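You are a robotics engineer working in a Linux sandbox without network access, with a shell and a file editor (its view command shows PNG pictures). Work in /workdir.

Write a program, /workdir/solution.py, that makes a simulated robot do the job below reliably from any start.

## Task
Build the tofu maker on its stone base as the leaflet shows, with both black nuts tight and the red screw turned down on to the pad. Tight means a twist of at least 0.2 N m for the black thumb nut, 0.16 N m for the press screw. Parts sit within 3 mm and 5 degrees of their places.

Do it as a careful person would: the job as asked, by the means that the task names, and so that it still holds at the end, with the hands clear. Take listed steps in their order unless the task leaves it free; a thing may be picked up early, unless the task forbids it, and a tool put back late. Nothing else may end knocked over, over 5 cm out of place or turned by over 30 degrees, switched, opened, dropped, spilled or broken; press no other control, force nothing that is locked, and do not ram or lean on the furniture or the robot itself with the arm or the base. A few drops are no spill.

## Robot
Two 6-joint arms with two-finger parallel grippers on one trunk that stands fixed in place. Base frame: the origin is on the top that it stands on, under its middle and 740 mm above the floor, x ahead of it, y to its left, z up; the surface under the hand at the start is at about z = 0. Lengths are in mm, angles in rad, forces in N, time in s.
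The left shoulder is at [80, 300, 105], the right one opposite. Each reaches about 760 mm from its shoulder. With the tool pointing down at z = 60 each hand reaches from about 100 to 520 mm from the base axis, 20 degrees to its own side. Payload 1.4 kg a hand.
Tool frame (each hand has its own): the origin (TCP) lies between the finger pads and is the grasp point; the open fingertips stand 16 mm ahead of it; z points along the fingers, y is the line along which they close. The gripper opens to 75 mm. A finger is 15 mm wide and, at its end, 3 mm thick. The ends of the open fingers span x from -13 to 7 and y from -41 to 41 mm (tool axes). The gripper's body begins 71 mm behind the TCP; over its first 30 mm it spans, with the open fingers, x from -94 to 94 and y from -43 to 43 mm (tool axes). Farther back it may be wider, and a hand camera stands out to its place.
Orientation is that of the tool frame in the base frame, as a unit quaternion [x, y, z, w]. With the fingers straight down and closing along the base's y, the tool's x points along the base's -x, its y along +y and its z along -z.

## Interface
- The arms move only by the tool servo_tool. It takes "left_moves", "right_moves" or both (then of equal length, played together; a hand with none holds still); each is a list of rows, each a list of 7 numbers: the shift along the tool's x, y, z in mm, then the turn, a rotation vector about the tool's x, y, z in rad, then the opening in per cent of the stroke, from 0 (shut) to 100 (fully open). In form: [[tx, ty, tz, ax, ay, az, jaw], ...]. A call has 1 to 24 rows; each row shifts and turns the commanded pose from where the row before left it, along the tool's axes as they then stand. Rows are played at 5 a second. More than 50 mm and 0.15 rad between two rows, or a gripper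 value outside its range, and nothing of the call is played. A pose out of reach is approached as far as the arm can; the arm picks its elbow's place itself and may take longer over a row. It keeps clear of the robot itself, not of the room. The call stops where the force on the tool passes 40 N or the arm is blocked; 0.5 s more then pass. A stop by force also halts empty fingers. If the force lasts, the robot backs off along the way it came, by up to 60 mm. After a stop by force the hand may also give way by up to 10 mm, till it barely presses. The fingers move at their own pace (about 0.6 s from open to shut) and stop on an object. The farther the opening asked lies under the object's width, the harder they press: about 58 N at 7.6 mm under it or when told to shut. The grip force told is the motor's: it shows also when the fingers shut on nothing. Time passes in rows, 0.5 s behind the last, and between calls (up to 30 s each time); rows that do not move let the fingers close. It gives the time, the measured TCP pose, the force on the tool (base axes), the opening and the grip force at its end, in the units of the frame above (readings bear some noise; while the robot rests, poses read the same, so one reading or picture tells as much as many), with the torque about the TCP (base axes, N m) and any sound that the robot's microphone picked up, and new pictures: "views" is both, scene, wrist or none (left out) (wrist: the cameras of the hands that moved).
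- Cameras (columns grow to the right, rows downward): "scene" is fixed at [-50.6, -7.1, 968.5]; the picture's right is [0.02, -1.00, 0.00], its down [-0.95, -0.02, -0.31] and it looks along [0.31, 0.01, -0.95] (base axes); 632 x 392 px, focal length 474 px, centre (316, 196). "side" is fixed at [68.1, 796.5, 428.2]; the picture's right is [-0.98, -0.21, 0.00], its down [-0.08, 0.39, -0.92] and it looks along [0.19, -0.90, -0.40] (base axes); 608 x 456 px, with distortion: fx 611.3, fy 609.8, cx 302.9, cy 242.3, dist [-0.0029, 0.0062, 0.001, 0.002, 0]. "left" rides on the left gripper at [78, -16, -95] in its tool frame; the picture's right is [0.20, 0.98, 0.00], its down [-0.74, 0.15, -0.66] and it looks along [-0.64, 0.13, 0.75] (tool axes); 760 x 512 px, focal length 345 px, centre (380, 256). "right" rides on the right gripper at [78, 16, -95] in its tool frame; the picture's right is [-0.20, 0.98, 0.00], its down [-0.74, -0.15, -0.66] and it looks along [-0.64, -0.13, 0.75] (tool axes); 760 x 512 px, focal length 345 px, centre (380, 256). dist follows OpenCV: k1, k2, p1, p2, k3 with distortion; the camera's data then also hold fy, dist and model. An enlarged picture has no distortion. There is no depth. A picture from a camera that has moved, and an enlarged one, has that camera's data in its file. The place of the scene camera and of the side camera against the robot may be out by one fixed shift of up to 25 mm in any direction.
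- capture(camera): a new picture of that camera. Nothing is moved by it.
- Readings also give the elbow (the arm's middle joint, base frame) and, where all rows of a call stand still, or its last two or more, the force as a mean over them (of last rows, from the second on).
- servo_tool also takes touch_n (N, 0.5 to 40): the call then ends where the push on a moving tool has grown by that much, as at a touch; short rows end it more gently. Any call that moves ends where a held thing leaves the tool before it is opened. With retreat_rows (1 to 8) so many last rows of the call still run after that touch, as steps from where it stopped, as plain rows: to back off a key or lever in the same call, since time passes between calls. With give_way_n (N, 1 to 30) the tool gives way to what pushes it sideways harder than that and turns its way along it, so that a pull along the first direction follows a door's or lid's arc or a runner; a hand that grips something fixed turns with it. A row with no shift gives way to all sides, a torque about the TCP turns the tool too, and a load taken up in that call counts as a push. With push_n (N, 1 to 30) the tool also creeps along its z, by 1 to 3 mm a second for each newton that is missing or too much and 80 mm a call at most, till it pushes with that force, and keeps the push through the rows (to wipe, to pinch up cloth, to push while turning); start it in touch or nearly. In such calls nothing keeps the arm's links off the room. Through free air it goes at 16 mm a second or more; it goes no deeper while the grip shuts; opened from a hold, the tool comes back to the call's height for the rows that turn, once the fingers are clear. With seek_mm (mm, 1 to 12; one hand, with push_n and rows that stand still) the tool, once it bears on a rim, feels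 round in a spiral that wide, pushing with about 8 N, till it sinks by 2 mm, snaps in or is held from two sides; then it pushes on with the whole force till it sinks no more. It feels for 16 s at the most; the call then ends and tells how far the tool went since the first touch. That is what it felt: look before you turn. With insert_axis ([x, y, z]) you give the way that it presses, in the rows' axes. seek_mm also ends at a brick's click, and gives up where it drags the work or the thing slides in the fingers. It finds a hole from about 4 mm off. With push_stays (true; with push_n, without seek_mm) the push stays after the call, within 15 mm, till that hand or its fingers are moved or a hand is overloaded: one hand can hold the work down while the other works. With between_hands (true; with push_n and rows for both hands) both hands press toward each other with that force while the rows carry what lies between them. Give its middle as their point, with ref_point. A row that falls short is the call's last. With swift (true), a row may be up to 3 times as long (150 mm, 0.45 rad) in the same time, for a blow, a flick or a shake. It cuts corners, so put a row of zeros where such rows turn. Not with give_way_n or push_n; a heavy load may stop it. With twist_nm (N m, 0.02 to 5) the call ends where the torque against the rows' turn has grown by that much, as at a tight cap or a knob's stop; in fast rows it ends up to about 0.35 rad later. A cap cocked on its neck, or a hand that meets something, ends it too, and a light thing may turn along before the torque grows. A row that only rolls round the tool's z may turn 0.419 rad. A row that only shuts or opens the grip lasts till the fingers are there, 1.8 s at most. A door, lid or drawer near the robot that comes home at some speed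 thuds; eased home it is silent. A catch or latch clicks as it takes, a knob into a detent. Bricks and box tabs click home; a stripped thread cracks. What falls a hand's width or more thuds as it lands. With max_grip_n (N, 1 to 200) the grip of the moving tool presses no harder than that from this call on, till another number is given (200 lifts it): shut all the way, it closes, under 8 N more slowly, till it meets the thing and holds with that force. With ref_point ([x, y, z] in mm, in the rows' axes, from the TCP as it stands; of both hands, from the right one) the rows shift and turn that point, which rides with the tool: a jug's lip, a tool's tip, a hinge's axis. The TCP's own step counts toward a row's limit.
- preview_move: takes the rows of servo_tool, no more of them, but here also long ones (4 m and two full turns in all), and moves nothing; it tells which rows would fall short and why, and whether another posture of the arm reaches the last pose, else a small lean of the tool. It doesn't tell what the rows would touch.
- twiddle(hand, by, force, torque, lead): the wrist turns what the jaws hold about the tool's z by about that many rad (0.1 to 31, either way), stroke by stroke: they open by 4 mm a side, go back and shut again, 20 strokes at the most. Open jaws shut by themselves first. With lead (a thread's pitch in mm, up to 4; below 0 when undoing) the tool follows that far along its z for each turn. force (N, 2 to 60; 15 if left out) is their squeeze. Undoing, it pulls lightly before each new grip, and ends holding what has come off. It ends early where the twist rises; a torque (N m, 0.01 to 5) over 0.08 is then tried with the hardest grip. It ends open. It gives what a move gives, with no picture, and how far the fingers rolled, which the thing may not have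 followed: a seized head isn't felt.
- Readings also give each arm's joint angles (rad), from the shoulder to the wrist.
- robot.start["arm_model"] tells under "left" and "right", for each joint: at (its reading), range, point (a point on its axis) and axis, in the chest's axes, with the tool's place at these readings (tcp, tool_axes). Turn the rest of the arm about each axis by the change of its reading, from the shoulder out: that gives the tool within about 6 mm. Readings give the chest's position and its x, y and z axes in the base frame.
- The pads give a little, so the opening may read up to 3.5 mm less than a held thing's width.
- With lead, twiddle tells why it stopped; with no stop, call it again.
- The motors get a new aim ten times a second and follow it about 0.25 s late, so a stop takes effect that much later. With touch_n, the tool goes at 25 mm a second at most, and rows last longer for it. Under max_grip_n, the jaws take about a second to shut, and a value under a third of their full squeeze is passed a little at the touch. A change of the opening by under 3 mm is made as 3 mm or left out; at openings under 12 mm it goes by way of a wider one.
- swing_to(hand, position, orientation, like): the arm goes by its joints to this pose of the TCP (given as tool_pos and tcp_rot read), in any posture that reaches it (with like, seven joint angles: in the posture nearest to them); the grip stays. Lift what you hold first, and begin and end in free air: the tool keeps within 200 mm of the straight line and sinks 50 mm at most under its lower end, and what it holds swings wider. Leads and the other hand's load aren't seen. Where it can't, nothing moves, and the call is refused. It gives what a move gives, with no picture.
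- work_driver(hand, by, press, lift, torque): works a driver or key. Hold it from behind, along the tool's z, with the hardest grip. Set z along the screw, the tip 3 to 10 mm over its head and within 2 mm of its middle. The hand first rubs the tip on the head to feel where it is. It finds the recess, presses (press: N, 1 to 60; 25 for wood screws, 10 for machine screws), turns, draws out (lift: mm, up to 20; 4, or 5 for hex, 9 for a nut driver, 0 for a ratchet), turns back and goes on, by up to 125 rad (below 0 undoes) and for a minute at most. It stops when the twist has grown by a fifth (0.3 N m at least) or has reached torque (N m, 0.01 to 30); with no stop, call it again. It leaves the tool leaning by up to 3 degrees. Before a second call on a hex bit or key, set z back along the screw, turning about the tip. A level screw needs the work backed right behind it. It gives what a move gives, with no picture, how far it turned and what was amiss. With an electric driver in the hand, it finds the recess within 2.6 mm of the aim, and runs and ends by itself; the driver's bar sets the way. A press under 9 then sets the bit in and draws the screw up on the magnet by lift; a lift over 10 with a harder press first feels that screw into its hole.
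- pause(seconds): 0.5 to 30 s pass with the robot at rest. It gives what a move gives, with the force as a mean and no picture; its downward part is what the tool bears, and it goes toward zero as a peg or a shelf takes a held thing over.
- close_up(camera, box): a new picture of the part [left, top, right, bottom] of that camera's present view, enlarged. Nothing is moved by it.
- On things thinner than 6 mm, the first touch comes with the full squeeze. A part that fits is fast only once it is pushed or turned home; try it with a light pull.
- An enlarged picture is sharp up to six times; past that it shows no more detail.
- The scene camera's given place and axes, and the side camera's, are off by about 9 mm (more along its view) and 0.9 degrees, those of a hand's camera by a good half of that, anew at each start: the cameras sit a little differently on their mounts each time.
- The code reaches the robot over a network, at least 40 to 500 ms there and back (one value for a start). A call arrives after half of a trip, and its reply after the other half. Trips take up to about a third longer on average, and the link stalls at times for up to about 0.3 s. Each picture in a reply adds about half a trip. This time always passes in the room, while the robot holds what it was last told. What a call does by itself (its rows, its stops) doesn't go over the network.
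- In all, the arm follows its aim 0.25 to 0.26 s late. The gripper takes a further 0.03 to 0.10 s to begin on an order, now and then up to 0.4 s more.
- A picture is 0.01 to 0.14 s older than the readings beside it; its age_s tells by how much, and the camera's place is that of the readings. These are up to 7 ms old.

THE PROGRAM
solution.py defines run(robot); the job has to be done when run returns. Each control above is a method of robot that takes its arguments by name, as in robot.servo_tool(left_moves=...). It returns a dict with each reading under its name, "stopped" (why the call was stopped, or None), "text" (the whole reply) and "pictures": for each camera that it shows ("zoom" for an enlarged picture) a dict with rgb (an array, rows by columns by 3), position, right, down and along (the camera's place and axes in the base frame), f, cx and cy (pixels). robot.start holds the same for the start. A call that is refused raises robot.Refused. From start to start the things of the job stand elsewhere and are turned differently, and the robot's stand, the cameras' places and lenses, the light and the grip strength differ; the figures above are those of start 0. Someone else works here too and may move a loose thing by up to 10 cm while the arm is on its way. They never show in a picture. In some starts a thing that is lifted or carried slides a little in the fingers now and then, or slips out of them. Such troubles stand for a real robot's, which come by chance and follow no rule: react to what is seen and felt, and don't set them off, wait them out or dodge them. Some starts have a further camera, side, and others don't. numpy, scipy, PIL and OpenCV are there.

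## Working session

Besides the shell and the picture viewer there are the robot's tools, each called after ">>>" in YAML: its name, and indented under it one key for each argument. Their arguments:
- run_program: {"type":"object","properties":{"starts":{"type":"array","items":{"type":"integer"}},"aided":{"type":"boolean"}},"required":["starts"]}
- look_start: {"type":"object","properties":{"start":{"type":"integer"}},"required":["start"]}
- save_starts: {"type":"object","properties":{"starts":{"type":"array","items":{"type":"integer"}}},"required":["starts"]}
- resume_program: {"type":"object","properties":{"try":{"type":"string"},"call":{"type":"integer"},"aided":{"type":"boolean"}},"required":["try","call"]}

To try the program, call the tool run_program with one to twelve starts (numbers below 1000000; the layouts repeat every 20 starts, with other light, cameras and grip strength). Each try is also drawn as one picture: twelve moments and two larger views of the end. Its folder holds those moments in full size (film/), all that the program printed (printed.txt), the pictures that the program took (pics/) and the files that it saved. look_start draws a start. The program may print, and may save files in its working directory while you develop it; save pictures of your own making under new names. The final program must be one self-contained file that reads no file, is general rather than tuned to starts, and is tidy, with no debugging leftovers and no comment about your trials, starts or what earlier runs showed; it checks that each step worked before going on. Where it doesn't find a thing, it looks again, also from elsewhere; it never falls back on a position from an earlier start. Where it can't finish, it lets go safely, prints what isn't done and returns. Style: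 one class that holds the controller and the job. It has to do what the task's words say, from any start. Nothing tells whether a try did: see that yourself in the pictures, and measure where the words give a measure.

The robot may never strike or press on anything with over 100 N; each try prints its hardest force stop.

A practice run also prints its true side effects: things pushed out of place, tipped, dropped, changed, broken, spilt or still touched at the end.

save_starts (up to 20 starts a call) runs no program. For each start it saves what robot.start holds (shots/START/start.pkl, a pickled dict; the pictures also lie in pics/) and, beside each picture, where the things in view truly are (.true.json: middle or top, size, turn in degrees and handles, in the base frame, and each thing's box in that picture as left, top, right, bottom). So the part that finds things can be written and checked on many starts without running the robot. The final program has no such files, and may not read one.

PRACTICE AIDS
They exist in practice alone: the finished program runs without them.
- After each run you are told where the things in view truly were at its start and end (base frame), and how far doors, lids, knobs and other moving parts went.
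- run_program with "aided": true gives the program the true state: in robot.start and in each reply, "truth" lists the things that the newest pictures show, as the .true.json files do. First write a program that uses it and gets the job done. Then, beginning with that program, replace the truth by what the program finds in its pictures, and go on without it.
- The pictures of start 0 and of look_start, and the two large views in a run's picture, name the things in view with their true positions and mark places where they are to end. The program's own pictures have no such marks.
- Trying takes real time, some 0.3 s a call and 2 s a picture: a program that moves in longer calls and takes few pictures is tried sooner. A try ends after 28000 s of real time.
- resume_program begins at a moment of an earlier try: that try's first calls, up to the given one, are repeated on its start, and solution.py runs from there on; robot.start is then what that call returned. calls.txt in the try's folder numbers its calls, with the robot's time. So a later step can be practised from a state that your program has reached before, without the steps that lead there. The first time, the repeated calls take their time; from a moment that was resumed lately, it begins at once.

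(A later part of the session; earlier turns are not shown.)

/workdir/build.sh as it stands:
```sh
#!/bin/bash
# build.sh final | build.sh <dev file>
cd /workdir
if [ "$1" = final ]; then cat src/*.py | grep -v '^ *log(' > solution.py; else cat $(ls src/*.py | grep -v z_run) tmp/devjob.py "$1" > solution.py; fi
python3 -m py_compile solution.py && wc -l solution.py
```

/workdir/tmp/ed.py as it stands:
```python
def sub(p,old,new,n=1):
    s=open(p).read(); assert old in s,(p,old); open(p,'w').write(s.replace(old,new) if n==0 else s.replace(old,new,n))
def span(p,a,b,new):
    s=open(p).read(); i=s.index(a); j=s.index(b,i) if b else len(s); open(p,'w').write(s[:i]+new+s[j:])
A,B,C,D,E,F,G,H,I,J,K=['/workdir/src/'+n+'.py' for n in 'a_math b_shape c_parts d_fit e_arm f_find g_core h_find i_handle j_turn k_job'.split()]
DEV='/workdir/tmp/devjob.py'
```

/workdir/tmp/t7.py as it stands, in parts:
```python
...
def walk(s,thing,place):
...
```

>>> run_program:
  starts: [328,329,330,331,332,333,334,335,336,337,338,339]

```text
start 328: the program ran to its end; ended at 1472 s after 591 calls; force stops 0; side effects: none; picture: runs/052_start328/film.png
truly, at the start (base frame, mm): tofu maker base middle [332.0, 145.0, 88.0], turned -97.0 degrees; drain plate middle [187.0, -85.0, 6.0], turned -72.0 degrees; long mould wall middle [367.0, -253.0, 40.0], turned 3.0 degrees; short mould wall middle [363.0, -165.0, 40.0], turned 3.0 degrees; long mould wall middle [369.0, -297.0, 40.0], turned 3.0 degrees; short mould wall middle [365.0, -209.0, 40.0], turned 3.0 degrees; pressing board middle [194.0, 75.0, 20.0], turned -100.0 degrees; pressure pad middle [90.0, 27.0, 8.0], turned -67.0 degrees; cross beam middle [447.0, 130.0, 10.0], turned -90.0 degrees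; black thumb nut middle [321.0, -47.0, 8.0], turned -72.0 degrees; black thumb nut middle [380.0, -84.0, 8.0], turned -56.0 degrees; press screw middle [402.0, 341.0, 41.0], turned -83.0 degrees; screw stand middle [402.0, 341.0, 16.0], turned -83.0 degrees; drying rack middle [366.0, -231.0, 10.0], turned 3.0 degrees; green leaf glass middle [305.0, 460.0, 38.0], turned -90.0 degrees; pale upper shelf middle [270.0, 552.0, 7.0], turned 0.0 degrees
truly, at the end (base frame, mm): tofu maker base middle [332.0, 145.0, 88.0], turned -97.0 degrees; drain plate middle [331.0, 145.0, 38.0], turned -97.0 degrees; long mould wall middle [294.0, 149.0, 62.0], turned -97.0 degrees; short mould wall middle [338.0, 205.0, 62.0], turned 173.0 degrees; long mould wall middle [367.0, 140.0, 62.0], turned -97.0 degrees; short mould wall middle [324.0, 84.0, 62.0], turned 173.0 degrees; pressing board middle [331.0, 145.0, 100.0], turned 83.0 degrees; pressure pad middle [331.0, 145.0, 120.0], turned 120.0 degrees; cross beam middle [331.0, 145.0, 152.0], turned -97.0 degrees; black thumb nut middle [344.0, 252.0, 170.0], turned -45.0 degrees; black thumb nut middle [319.0, 38.0, 170.0], turned -30.0 degrees; press screw middle [331.0, 145.0, 163.0], turned -44.0 degrees; green leaf glass middle [305.0, 460.0, 38.0], turned -90.0 degrees; amber tea flask middle [210.0, 460.0, 33.0], turned -90.0 degrees; pale upper shelf middle [270.0, 552.0, 7.0], turned 0.0 degrees; screw stand middle [400.0, 340.0, 16.0], turned -84.0 degrees
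a pose is out of the left arm's reach; trying again
The tofu maker is built.

start 329: the program ran to its end; ended at 1454 s after 586 calls; force stops 0; side effects: none; picture: runs/052_start329/film.png
truly, at the start (base frame, mm): tofu maker base middle [338.0, 152.0, 88.0], turned -92.0 degrees; drain plate middle [282.0, -81.0, 6.0], turned -93.0 degrees; long mould wall middle [239.0, -274.0, 40.0], turned -2.0 degrees; short mould wall middle [242.0, -186.0, 40.0], turned -2.0 degrees; long mould wall middle [237.0, -318.0, 40.0], turned -2.0 degrees; short mould wall middle [241.0, -230.0, 40.0], turned -2.0 degrees; pressing board middle [181.0, 135.0, 20.0], turned -115.0 degrees; pressure pad middle [214.0, -44.0, 8.0], turned -57.0 degrees; cross beam middle [450.0, 112.0, 10.0], turned -91.0 degrees; black thumb nut middle [420.0, -72.0, 8.0], turned -83.0 degrees; black thumb nut middle [359.0, -55.0, 8.0], turned -69.0 degrees; press screw middle [292.0, 348.0, 41.0], turned -118.0 degrees; screw stand middle [292.0, 348.0, 16.0], turned -118.0 degrees; drying rack middle [240.0, -252.0, 10.0], turned -2.0 degrees; green leaf glass middle [305.0, 460.0, 38.0], turned -90.0 degrees; amber tea flask middle [210.0, 460.0, 33.0], turned -90.0 degrees
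truly, at the end (base frame, mm): tofu maker base middle [337.0, 152.0, 88.0], turned -92.0 degrees; drain plate middle [338.0, 151.0, 38.0], turned 88.0 degrees; long mould wall middle [300.0, 153.0, 62.0], turned -92.0 degrees; short mould wall middle [338.0, 213.0, 62.0], turned 178.0 degrees; long mould wall middle [374.0, 150.0, 62.0], turned 88.0 degrees; short mould wall middle [335.0, 91.0, 62.0], turned 178.0 degrees; pressing board middle [337.0, 152.0, 100.0], turned -92.0 degrees; pressure pad middle [337.0, 152.0, 120.0], turned -86.0 degrees; cross beam middle [337.0, 152.0, 152.0], turned -92.0 degrees; black thumb nut middle [334.0, 44.0, 170.0], turned -49.0 degrees; black thumb nut middle [341.0, 260.0, 170.0], turned -26.0 degrees; press screw middle [337.0, 152.0, 163.0], turned -42.0 degrees; green leaf glass middle [305.0, 460.0, 38.0], turned -90.0 degrees; amber tea flask middle [210.0, 460.0, 33.0], turned -90.0 degrees; screw stand middle [291.0, 348.0, 16.0], turned -118.0 degrees; pale upper shelf middle [270.0, 552.0, 7.0], turned 0.0 degrees
The tofu maker is built.

start 330: the program ran to its end; ended at 1613 s after 656 calls; force stops 0; side effects: none; picture: runs/052_start330/film.png
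truly, at the start (base frame, mm): tofu maker base middle [349.0, 130.0, 88.0], turned -90.0 degrees; drain plate middle [224.0, -18.0, 6.0], turned -90.0 degrees; long mould wall middle [316.0, -269.0, 40.0], turned 5.0 degrees; short mould wall middle [307.0, -182.0, 40.0], turned 5.0 degrees; long mould wall middle [320.0, -313.0, 40.0], turned 5.0 degrees; short mould wall middle [311.0, -226.0, 40.0], turned 5.0 degrees; pressing board middle [216.0, 187.0, 20.0], turned -84.0 degrees; pressure pad middle [160.0, -8.0, 8.0], turned -70.0 degrees; cross beam middle [447.0, 130.0, 10.0], turned -90.0 degrees; black thumb nut middle [439.0, -38.0, 8.0], turned -86.0 degrees; black thumb nut middle [293.0, -69.0, 8.0], turned -81.0 degrees; press screw middle [329.0, 346.0, 41.0], turned -76.0 degrees; screw stand middle [329.0, 346.0, 16.0], turned -76.0 degrees; drying rack middle [313.0, -248.0, 10.0], turned 5.0 degrees; green leaf glass middle [305.0, 460.0, 38.0], turned -90.0 degrees; amber tea flask middle [210.0, 460.0, 33.0], turned -90.0 degrees
truly, at the end (base frame, mm): tofu maker base middle [349.0, 130.0, 88.0], turned -90.0 degrees; drain plate middle [348.0, 131.0, 38.0], turned -90.0 degrees; long mould wall middle [311.0, 131.0, 62.0], turned 89.0 degrees; short mould wall middle [349.0, 191.0, 62.0], turned 180.0 degrees; long mould wall middle [385.0, 130.0, 62.0], turned 89.0 degrees; short mould wall middle [347.0, 69.0, 62.0], turned 180.0 degrees; pressing board middle [348.0, 130.0, 100.0], turned -90.0 degrees; pressure pad middle [348.0, 130.0, 120.0], turned -90.0 degrees; cross beam middle [348.0, 131.0, 152.0], turned -91.0 degrees; black thumb nut middle [349.0, 238.0, 170.0], turned -84.0 degrees; black thumb nut middle [348.0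, 22.0, 170.0], turned -41.0 degrees; press screw middle [348.0, 131.0, 163.0], turned -45.0 degrees; green leaf glass middle [305.0, 460.0, 38.0], turned -90.0 degrees; amber tea flask middle [210.0, 460.0, 33.0], turned -90.0 degrees; screw stand middle [328.0, 346.0, 16.0], turned -76.0 degrees; pale upper shelf middle [270.0, 552.0, 7.0], turned 0.0 degrees
the short wall slipped out of the left hand; trying again
The tofu maker is built.

start 331: the program ran to its end; ended at 1467 s after 595 calls; force stops 0; side effects: none; picture: runs/052_start331/film.png
truly, at the start (base frame, mm): tofu maker base middle [339.0, 149.0, 88.0], turned -89.0 degrees; drain plate middle [301.0, -72.0, 6.0], turned -82.0 degrees; long mould wall middle [279.0, -270.0, 40.0], turned 12.0 degrees; short mould wall middle [261.0, -184.0, 40.0], turned 12.0 degrees; long mould wall middle [288.0, -313.0, 40.0], turned 12.0 degrees; short mould wall middle [270.0, -227.0, 40.0], turned 12.0 degrees; pressing board middle [166.0, 137.0, 20.0], turned -115.0 degrees; pressure pad middle [154.0, -35.0, 8.0], turned -121.0 degrees; cross beam middle [448.0, 153.0, 10.0], turned -88.0 degrees; black thumb nut middle [449.0, -19.0, 8.0], turned -80.0 degrees; black thumb nut middle [404.0, -91.0, 8.0], turned -82.0 degrees; press screw middle [240.0, 328.0, 41.0], turned -83.0 degrees; drying rack middle [275.0, -249.0, 10.0], turned 12.0 degrees; screw stand middle [239.0, 328.0, 16.0], turned -83.0 degrees; green leaf glass middle [305.0, 460.0, 38.0], turned -90.0 degrees; amber tea flask middle [210.0, 460.0, 33.0], turned -90.0 degrees
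truly, at the end (base frame, mm): tofu maker base middle [339.0, 149.0, 88.0], turned -89.0 degrees; drain plate middle [338.0, 150.0, 38.0], turned -89.0 degrees; long mould wall middle [301.0, 149.0, 62.0], turned 91.0 degrees; short mould wall middle [336.0, 211.0, 62.0], turned -179.0 degrees; long mould wall middle [374.0, 150.0, 62.0], turned 91.0 degrees; short mould wall middle [339.0, 88.0, 62.0], turned -179.0 degrees; pressing board middle [338.0, 149.0, 100.0], turned -89.0 degrees; pressure pad middle [338.0, 150.0, 120.0], turned -124.0 degrees; cross beam middle [338.0, 149.0, 152.0], turned -89.0 degrees; black thumb nut middle [336.0, 257.0, 170.0], turned -67.0 degrees; black thumb nut middle [341.0, 41.0, 170.0], turned -43.0 degrees; press screw middle [338.0, 149.0, 163.0], turned -104.0 degrees; green leaf glass middle [305.0, 460.0, 38.0], turned -90.0 degrees; amber tea flask middle [210.0, 460.0, 33.0], turned -90.0 degrees; screw stand middle [239.0, 328.0, 16.0], turned -83.0 degrees; pale upper shelf middle [270.0, 552.0, 7.0], turned 0.0 degrees
The tofu maker is built.

start 332: the program ran to its end; ended at 1610 s after 602 calls; force stops 0; side effects: none; picture: runs/052_start332/film.png
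truly, at the start (base frame, mm): tofu maker base middle [336.0, 150.0, 88.0], turned -93.0 degrees; drain plate middle [280.0, -64.0, 6.0], turned -93.0 degrees; long mould wall middle [276.0, -262.0, 40.0], turned 4.0 degrees; short mould wall middle [270.0, -174.0, 40.0], turned 4.0 degrees; long mould wall middle [278.0, -306.0, 40.0], turned 4.0 degrees; short mould wall middle [273.0, -218.0, 40.0], turned 4.0 degrees; pressing board middle [189.0, 175.0, 20.0], turned -103.0 degrees; pressure pad middle [202.0, -107.0, 8.0], turned -92.0 degrees; cross beam middle [447.0, 130.0, 10.0], turned -90.0 degrees; black thumb nut middle [363.0, -57.0, 8.0], turned -64.0 degrees; black thumb nut middle [411.0, -91.0, 8.0], turned -90.0 degrees; press screw middle [164.0, 298.0, 41.0], turned -93.0 degrees; drying rack middle [274.0, -240.0, 10.0], turned 4.0 degrees; green leaf glass middle [305.0, 460.0, 38.0], turned -90.0 degrees; screw stand middle [164.0, 298.0, 16.0], turned -93.0 degrees; amber tea flask middle [210.0, 460.0, 33.0], turned -90.0 degrees
truly, at the end (base frame, mm): tofu maker base middle [336.0, 150.0, 88.0], turned -94.0 degrees; drain plate middle [337.0, 150.0, 38.0], turned -93.0 degrees; long mould wall middle [300.0, 152.0, 62.0], turned -94.0 degrees; short mould wall middle [341.0, 211.0, 62.0], turned 177.0 degrees; long mould wall middle [374.0, 148.0, 62.0], turned 86.0 degrees; short mould wall middle [333.0, 89.0, 62.0], turned 177.0 degrees; pressing board middle [336.0, 151.0, 100.0], turned -94.0 degrees; pressure pad middle [337.0, 151.0, 120.0], turned -114.0 degrees; cross beam middle [336.0, 150.0, 152.0], turned -94.0 degrees; black thumb nut middle [343.0, 258.0, 170.0], turned -30.0 degrees; black thumb nut middle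 [330.0, 43.0, 170.0], turned -63.0 degrees; press screw middle [336.0, 150.0, 163.0], turned -96.0 degrees; green leaf glass middle [305.0, 460.0, 38.0], turned -90.0 degrees; amber tea flask middle [210.0, 460.0, 33.0], turned -90.0 degrees; pale upper shelf middle [270.0, 552.0, 7.0], turned 0.0 degrees; drying rack middle [274.0, -240.0, 10.0], turned 4.0 degrees
The tofu maker is built.

start 333: the program ran to its end; ended at 1552 s after 599 calls; force stops 0; side effects: none; picture: runs/052_start333/film.png
truly, at the start (base frame, mm): tofu maker base middle [341.0, 151.0, 88.0], turned -88.0 degrees; drain plate middle [289.0, -79.0, 6.0], turned -73.0 degrees; long mould wall middle [263.0, -266.0, 40.0], turned -2.0 degrees; short mould wall middle [266.0, -178.0, 40.0], turned -2.0 degrees; long mould wall middle [261.0, -310.0, 40.0], turned -2.0 degrees; short mould wall middle [264.0, -222.0, 40.0], turned -2.0 degrees; pressing board middle [165.0, 113.0, 20.0], turned -118.0 degrees; pressure pad middle [197.0, -28.0, 8.0], turned -67.0 degrees; cross beam middle [451.0, 73.0, 10.0], turned -91.0 degrees; black thumb nut middle [367.0, -32.0, 8.0], turned -107.0 degrees; black thumb nut middle [405.0, -139.0, 8.0], turned -69.0 degrees; press screw middle [380.0, 359.0, 41.0], turned -108.0 degrees; screw stand middle [380.0, 359.0, 16.0], turned -108.0 degrees; drying rack middle [263.0, -244.0, 10.0], turned -2.0 degrees; green leaf glass middle [305.0, 460.0, 38.0], turned -90.0 degrees; amber tea flask middle [210.0, 460.0, 33.0], turned -90.0 degrees
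truly, at the end (base frame, mm): tofu maker base middle [341.0, 151.0, 88.0], turned -88.0 degrees; drain plate middle [340.0, 150.0, 38.0], turned 92.0 degrees; long mould wall middle [304.0, 149.0, 62.0], turned 93.0 degrees; short mould wall middle [338.0, 211.0, 62.0], turned -178.0 degrees; long mould wall middle [378.0, 152.0, 62.0], turned 93.0 degrees; short mould wall middle [344.0, 90.0, 62.0], turned -178.0 degrees; pressing board middle [341.0, 150.0, 100.0], turned -87.0 degrees; pressure pad middle [342.0, 150.0, 120.0], turned -95.0 degrees; cross beam middle [340.0, 151.0, 152.0], turned -88.0 degrees; black thumb nut middle [337.0, 259.0, 170.0], turned -87.0 degrees; black thumb nut middle [345.0, 43.0, 170.0], turned -28.0 degrees; press screw middle [340.0, 151.0, 163.0], turned -43.0 degrees; green leaf glass middle [305.0, 460.0, 38.0], turned -90.0 degrees; amber tea flask middle [210.0, 460.0, 33.0], turned -90.0 degrees; pale upper shelf middle [270.0, 552.0, 7.0], turned 0.0 degrees; screw stand middle [379.0, 358.0, 16.0], turned -108.0 degrees
the plate is not seen where it was; trying again
The tofu maker is built.

start 334: the program ran to its end; ended at 1642 s after 660 calls; force stops 0; side effects: none; picture: runs/052_start334/film.png
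truly, at the start (base frame, mm): tofu maker base middle [349.0, 138.0, 88.0], turned -89.0 degrees; drain plate middle [277.0, -87.0, 6.0], turned -78.0 degrees; long mould wall middle [227.0, -272.0, 40.0], turned 1.0 degrees; short mould wall middle [225.0, -184.0, 40.0], turned 1.0 degrees; long mould wall middle [228.0, -316.0, 40.0], turned 1.0 degrees; short mould wall middle [226.0, -228.0, 40.0], turned 1.0 degrees; pressing board middle [218.0, 100.0, 20.0], turned -76.0 degrees; pressure pad middle [172.0, -87.0, 8.0], turned -97.0 degrees; cross beam middle [470.0, 136.0, 10.0], turned -96.0 degrees; black thumb nut middle [424.0, -79.0, 8.0], turned -117.0 degrees; black thumb nut middle [364.0, -28.0, 8.0], turned -96.0 degrees; press screw middle [196.0, 247.0, 41.0], turned -86.0 degrees; green leaf glass middle [305.0, 460.0, 38.0], turned -90.0 degrees; drying rack middle [227.0, -250.0, 10.0], turned 1.0 degrees; screw stand middle [196.0, 247.0, 16.0], turned -86.0 degrees; amber tea flask middle [210.0, 460.0, 33.0], turned -90.0 degrees
truly, at the end (base frame, mm): tofu maker base middle [349.0, 138.0, 88.0], turned -89.0 degrees; drain plate middle [348.0, 138.0, 38.0], turned 91.0 degrees; long mould wall middle [311.0, 137.0, 62.0], turned -89.0 degrees; short mould wall middle [347.0, 199.0, 62.0], turned -179.0 degrees; long mould wall middle [385.0, 138.0, 62.0], turned -89.0 degrees; short mould wall middle [349.0, 76.0, 62.0], turned -179.0 degrees; pressing board middle [349.0, 137.0, 100.0], turned -89.0 degrees; pressure pad middle [349.0, 138.0, 120.0], turned -113.0 degrees; cross beam middle [348.0, 138.0, 152.0], turned -89.0 degrees; black thumb nut middle [350.0, 30.0, 170.0], turned -91.0 degrees; black thumb nut middle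 [347.0, 246.0, 170.0], turned 46.0 degrees; press screw middle [348.0, 138.0, 163.0], turned -85.0 degrees; green leaf glass middle [305.0, 460.0, 38.0], turned -90.0 degrees; amber tea flask middle [210.0, 460.0, 33.0], turned -90.0 degrees; pale upper shelf middle [270.0, 552.0, 7.0], turned 0.0 degrees; drying rack middle [227.0, -250.0, 10.0], turned 1.0 degrees
the plate is not seen where it was; trying again
The tofu maker is built.

start 335: the program ran to its end; ended at 1639 s after 650 calls; force stops 0; side effects: none; picture: runs/052_start335/film.png
truly, at the start (base frame, mm): tofu maker base middle [334.0, 137.0, 88.0], turned -95.0 degrees; drain plate middle [233.0, -82.0, 6.0], turned -91.0 degrees; long mould wall middle [263.0, -274.0, 40.0], turned -3.0 degrees; short mould wall middle [268.0, -186.0, 40.0], turned -3.0 degrees; long mould wall middle [261.0, -318.0, 40.0], turned -3.0 degrees; short mould wall middle [265.0, -230.0, 40.0], turned -3.0 degrees; pressing board middle [159.0, 93.0, 20.0], turned -78.0 degrees; pressure pad middle [159.0, -104.0, 8.0], turned -98.0 degrees; cross beam middle [454.0, 113.0, 10.0], turned -85.0 degrees; black thumb nut middle [421.0, -50.0, 8.0], turned -82.0 degrees; black thumb nut middle [371.0, -46.0, 8.0], turned -90.0 degrees; press screw middle [358.0, 326.0, 41.0], turned -114.0 degrees; screw stand middle [358.0, 326.0, 16.0], turned -114.0 degrees; drying rack middle [264.0, -252.0, 10.0], turned -3.0 degrees; green leaf glass middle [305.0, 460.0, 38.0], turned -90.0 degrees; amber tea flask middle [210.0, 460.0, 33.0], turned -90.0 degrees
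truly, at the end (base frame, mm): tofu maker base middle [334.0, 137.0, 88.0], turned -95.0 degrees; drain plate middle [334.0, 138.0, 38.0], turned -95.0 degrees; long mould wall middle [296.0, 140.0, 62.0], turned 85.0 degrees; short mould wall middle [338.0, 198.0, 62.0], turned 175.0 degrees; long mould wall middle [370.0, 134.0, 62.0], turned 85.0 degrees; short mould wall middle [327.0, 76.0, 62.0], turned 175.0 degrees; pressing board middle [334.0, 136.0, 100.0], turned 85.0 degrees; pressure pad middle [334.0, 136.0, 120.0], turned -118.0 degrees; cross beam middle [333.0, 137.0, 152.0], turned -95.0 degrees; black thumb nut middle [324.0, 29.0, 170.0], turned -61.0 degrees; black thumb nut middle [343.0, 245.0, 170.0], turned -88.0 degrees; press screw middle [333.0, 137.0, 163.0], turned -46.0 degrees; green leaf glass middle [305.0, 460.0, 38.0], turned -90.0 degrees; amber tea flask middle [210.0, 460.0, 33.0], turned -90.0 degrees; drying rack middle [264.0, -252.0, 10.0], turned -3.0 degrees; pale upper shelf middle [270.0, 552.0, 7.0], turned 0.0 degrees
the nut is not seen where it was; trying again
The tofu maker is built.

start 336: the program ran to its end; ended at 1631 s after 630 calls; force stops 0; side effects: none; picture: runs/052_start336/film.png
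truly, at the start (base frame, mm): tofu maker base middle [330.0, 128.0, 88.0], turned -92.0 degrees; drain plate middle [254.0, -85.0, 6.0], turned -79.0 degrees; long mould wall middle [250.0, -268.0, 40.0], turned -6.0 degrees; short mould wall middle [259.0, -181.0, 40.0], turned -6.0 degrees; long mould wall middle [246.0, -312.0, 40.0], turned -6.0 degrees; short mould wall middle [255.0, -225.0, 40.0], turned -6.0 degrees; pressing board middle [173.0, 159.0, 20.0], turned -94.0 degrees; pressure pad middle [160.0, -11.0, 8.0], turned -64.0 degrees; cross beam middle [434.0, 147.0, 10.0], turned -89.0 degrees; black thumb nut middle [411.0, -47.0, 8.0], turned -78.0 degrees; black thumb nut middle [368.0, -145.0, 8.0], turned -110.0 degrees; press screw middle [172.0, 280.0, 41.0], turned -82.0 degrees; drying rack middle [253.0, -247.0, 10.0], turned -6.0 degrees; green leaf glass middle [305.0, 460.0, 38.0], turned -90.0 degrees; screw stand middle [172.0, 280.0, 16.0], turned -82.0 degrees; amber tea flask middle [210.0, 460.0, 33.0], turned -90.0 degrees
truly, at the end (base frame, mm): tofu maker base middle [330.0, 128.0, 88.0], turned -92.0 degrees; drain plate middle [330.0, 128.0, 38.0], turned 88.0 degrees; long mould wall middle [293.0, 129.0, 62.0], turned 88.0 degrees; short mould wall middle [331.0, 188.0, 62.0], turned 178.0 degrees; long mould wall middle [366.0, 126.0, 62.0], turned 88.0 degrees; short mould wall middle [327.0, 67.0, 62.0], turned 178.0 degrees; pressing board middle [331.0, 128.0, 100.0], turned -92.0 degrees; pressure pad middle [331.0, 129.0, 120.0], turned -78.0 degrees; cross beam middle [330.0, 129.0, 152.0], turned -92.0 degrees; black thumb nut middle [333.0, 236.0, 170.0], turned -66.0 degrees; black thumb nut middle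 [327.0, 20.0, 170.0], turned -63.0 degrees; press screw middle [330.0, 129.0, 163.0], turned -87.0 degrees; green leaf glass middle [305.0, 460.0, 38.0], turned -90.0 degrees; amber tea flask middle [210.0, 460.0, 33.0], turned -90.0 degrees; pale upper shelf middle [270.0, 552.0, 7.0], turned 0.0 degrees; drying rack middle [252.0, -247.0, 10.0], turned -6.0 degrees
The tofu maker is built.

start 337: the program ran to its end; ended at 1665 s after 668 calls; force stops 0; side effects: none; picture: runs/052_start337/film.png
truly, at the start (base frame, mm): tofu maker base middle [338.0, 130.0, 88.0], turned -91.0 degrees; drain plate middle [200.0, -86.0, 6.0], turned -78.0 degrees; long mould wall middle [321.0, -268.0, 40.0], turned -13.0 degrees; short mould wall middle [341.0, -183.0, 40.0], turned -13.0 degrees; long mould wall middle [311.0, -311.0, 40.0], turned -13.0 degrees; short mould wall middle [331.0, -226.0, 40.0], turned -13.0 degrees; pressing board middle [184.0, 161.0, 20.0], turned -96.0 degrees; pressure pad middle [165.0, 20.0, 8.0], turned -95.0 degrees; cross beam middle [465.0, 55.0, 10.0], turned -93.0 degrees; black thumb nut middle [302.0, -85.0, 8.0], turned -89.0 degrees; black thumb nut middle [404.0, -39.0, 8.0], turned -61.0 degrees; press screw middle [237.0, 314.0, 41.0], turned -108.0 degrees; drying rack middle [326.0, -247.0, 10.0], turned -13.0 degrees; screw stand middle [237.0, 314.0, 16.0], turned -108.0 degrees; green leaf glass middle [305.0, 460.0, 38.0], turned -90.0 degrees; pale upper shelf middle [270.0, 552.0, 7.0], turned 0.0 degrees
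truly, at the end (base frame, mm): tofu maker base middle [338.0, 130.0, 88.0], turned -91.0 degrees; drain plate middle [337.0, 129.0, 38.0], turned 89.0 degrees; long mould wall middle [301.0, 130.0, 62.0], turned 89.0 degrees; short mould wall middle [339.0, 190.0, 62.0], turned 179.0 degrees; long mould wall middle [375.0, 128.0, 62.0], turned 89.0 degrees; short mould wall middle [336.0, 68.0, 62.0], turned 179.0 degrees; pressing board middle [338.0, 129.0, 100.0], turned -90.0 degrees; pressure pad middle [339.0, 130.0, 120.0], turned -109.0 degrees; cross beam middle [338.0, 130.0, 152.0], turned -91.0 degrees; black thumb nut middle [336.0, 22.0, 170.0], turned -38.0 degrees; black thumb nut middle [340.0, 238.0, 170.0], turned -69.0 degrees; press screw middle [338.0, 130.0, 163.0], turned 111.0 degrees; green leaf glass middle [305.0, 460.0, 38.0], turned -90.0 degrees; amber tea flask middle [210.0, 461.0, 33.0], turned -90.0 degrees; screw stand middle [237.0, 314.0, 16.0], turned -108.0 degrees; pale upper shelf middle [270.0, 552.0, 7.0], turned 0.0 degrees
the plate is not seen where it was; trying again
the screw slipped out of the left hand; trying again
The tofu maker is built.

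start 338: the program ran to its end; ended at 2062 s after 755 calls; force stops 0; side effects: none; picture: runs/052_start338/film.png
truly, at the start (base frame, mm): tofu maker base middle [335.0, 137.0, 88.0], turned -91.0 degrees; drain plate middle [286.0, -68.0, 6.0], turned -72.0 degrees; long mould wall middle [269.0, -262.0, 40.0], turned 0.0 degrees; short mould wall middle [268.0, -174.0, 40.0], turned 0.0 degrees; long mould wall middle [269.0, -306.0, 40.0], turned 0.0 degrees; short mould wall middle [269.0, -218.0, 40.0], turned 0.0 degrees; pressing board middle [204.0, 150.0, 20.0], turned -81.0 degrees; pressure pad middle [207.0, -31.0, 8.0], turned -117.0 degrees; cross beam middle [440.0, 139.0, 10.0], turned -92.0 degrees; black thumb nut middle [367.0, -40.0, 8.0], turned -104.0 degrees; black thumb nut middle [388.0, -98.0, 8.0], turned -100.0 degrees; press screw middle [390.0, 350.0, 41.0], turned -60.0 degrees; screw stand middle [390.0, 350.0, 16.0], turned -60.0 degrees; drying rack middle [269.0, -240.0, 10.0], turned 0.0 degrees; green leaf glass middle [305.0, 460.0, 38.0], turned -90.0 degrees; amber tea flask middle [210.0, 460.0, 33.0], turned -90.0 degrees
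truly, at the end (base frame, mm): tofu maker base middle [335.0, 137.0, 88.0], turned -91.0 degrees; drain plate middle [334.0, 137.0, 38.0], turned -91.0 degrees; long mould wall middle [298.0, 137.0, 62.0], turned 90.0 degrees; short mould wall middle [335.0, 198.0, 62.0], turned 179.0 degrees; long mould wall middle [372.0, 137.0, 62.0], turned 90.0 degrees; short mould wall middle [334.0, 76.0, 62.0], turned 179.0 degrees; pressing board middle [334.0, 137.0, 100.0], turned -91.0 degrees; pressure pad middle [334.0, 137.0, 120.0], turned -82.0 degrees; cross beam middle [334.0, 138.0, 152.0], turned -91.0 degrees; black thumb nut middle [336.0, 245.0, 170.0], turned -107.0 degrees; black thumb nut middle [334.0, 29.0, 170.0], turned -73.0 degrees; press screw middle [334.0, 138.0, 163.0], turned -45.0 degrees; green leaf glass middle [305.0, 460.0, 38.0], turned -90.0 degrees; amber tea flask middle [210.0, 460.0, 33.0], turned -90.0 degrees; pale upper shelf middle [270.0, 552.0, 7.0], turned 0.0 degrees; drying rack middle [269.0, -241.0, 10.0], turned 0.0 degrees
the plate is not seen where it was; trying again
the pad slipped out of the left hand; trying again
the pad slipped out of the left hand; trying again
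The tofu maker is built.

start 339: the program ran to its end; ended at 16 s after 16 calls; force stops 0; side effects: none; picture: runs/052_start339/film.png
truly, at the start (base frame, mm): tofu maker base middle [614.0, 283.0, 88.0], turned -179.0 degrees; drain plate middle [418.0, 320.0, 6.0], turned -180.0 degrees; long mould wall middle [237.0, 298.0, 40.0], turned -99.0 degrees; short mould wall middle [324.0, 284.0, 40.0], turned -99.0 degrees; long mould wall middle [193.0, 305.0, 40.0], turned -99.0 degrees; short mould wall middle [280.0, 291.0, 40.0], turned -99.0 degrees; pressing board middle [606.0, 430.0, 20.0], turned -177.0 degrees; pressure pad middle [418.0, 397.0, 8.0], turned 163.0 degrees; cross beam middle [518.0, 181.0, 10.0], turned -178.0 degrees; black thumb nut middle [456.0, 121.0, 8.0], turned -163.0 degrees; black thumb nut middle [452.0, 252.0, 8.0], turned -164.0 degrees; press screw middle [789.0, 267.0, 41.0], turned 180.0 degrees; drying rack middle [259.0, 294.0, 10.0], turned -99.0 degrees; tofu maker leaflet middle [477.0, -15.0, 133.0], turned 178.0 degrees; screw stand middle [789.0, 267.0, 16.0], turned 180.0 degrees
truly, at the end (base frame, mm): tofu maker base middle [614.0, 283.0, 88.0], turned -179.0 degrees; drain plate middle [418.0, 320.0, 6.0], turned -180.0 degrees; long mould wall middle [237.0, 298.0, 40.0], turned -99.0 degrees; short mould wall middle [324.0, 284.0, 40.0], turned -99.0 degrees; long mould wall middle [193.0, 305.0, 40.0], turned -99.0 degrees; short mould wall middle [280.0, 291.0, 40.0], turned -99.0 degrees; pressing board middle [606.0, 430.0, 20.0], turned -177.0 degrees; pressure pad middle [418.0, 397.0, 8.0], turned 163.0 degrees; cross beam middle [518.0, 181.0, 10.0], turned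 -178.0 degrees; black thumb nut middle [456.0, 121.0, 8.0], turned -163.0 degrees; black thumb nut middle [452.0, 252.0, 8.0], turned -164.0 degrees; press screw middle [789.0, 267.0, 41.0], turned 180.0 degrees; drying rack middle [259.0, 294.0, 10.0], turned -99.0 degrees; tofu maker leaflet middle [477.0, -15.0, 133.0], turned 178.0 degrees
the base stands beyond the hands' reach; trying again
the base stands beyond the hands' reach; trying again
Not done (the base stands beyond the hands' reach): board, screw, beam, plate, long wall, long wall, short wall, short wall, pad, nut, nut.
```

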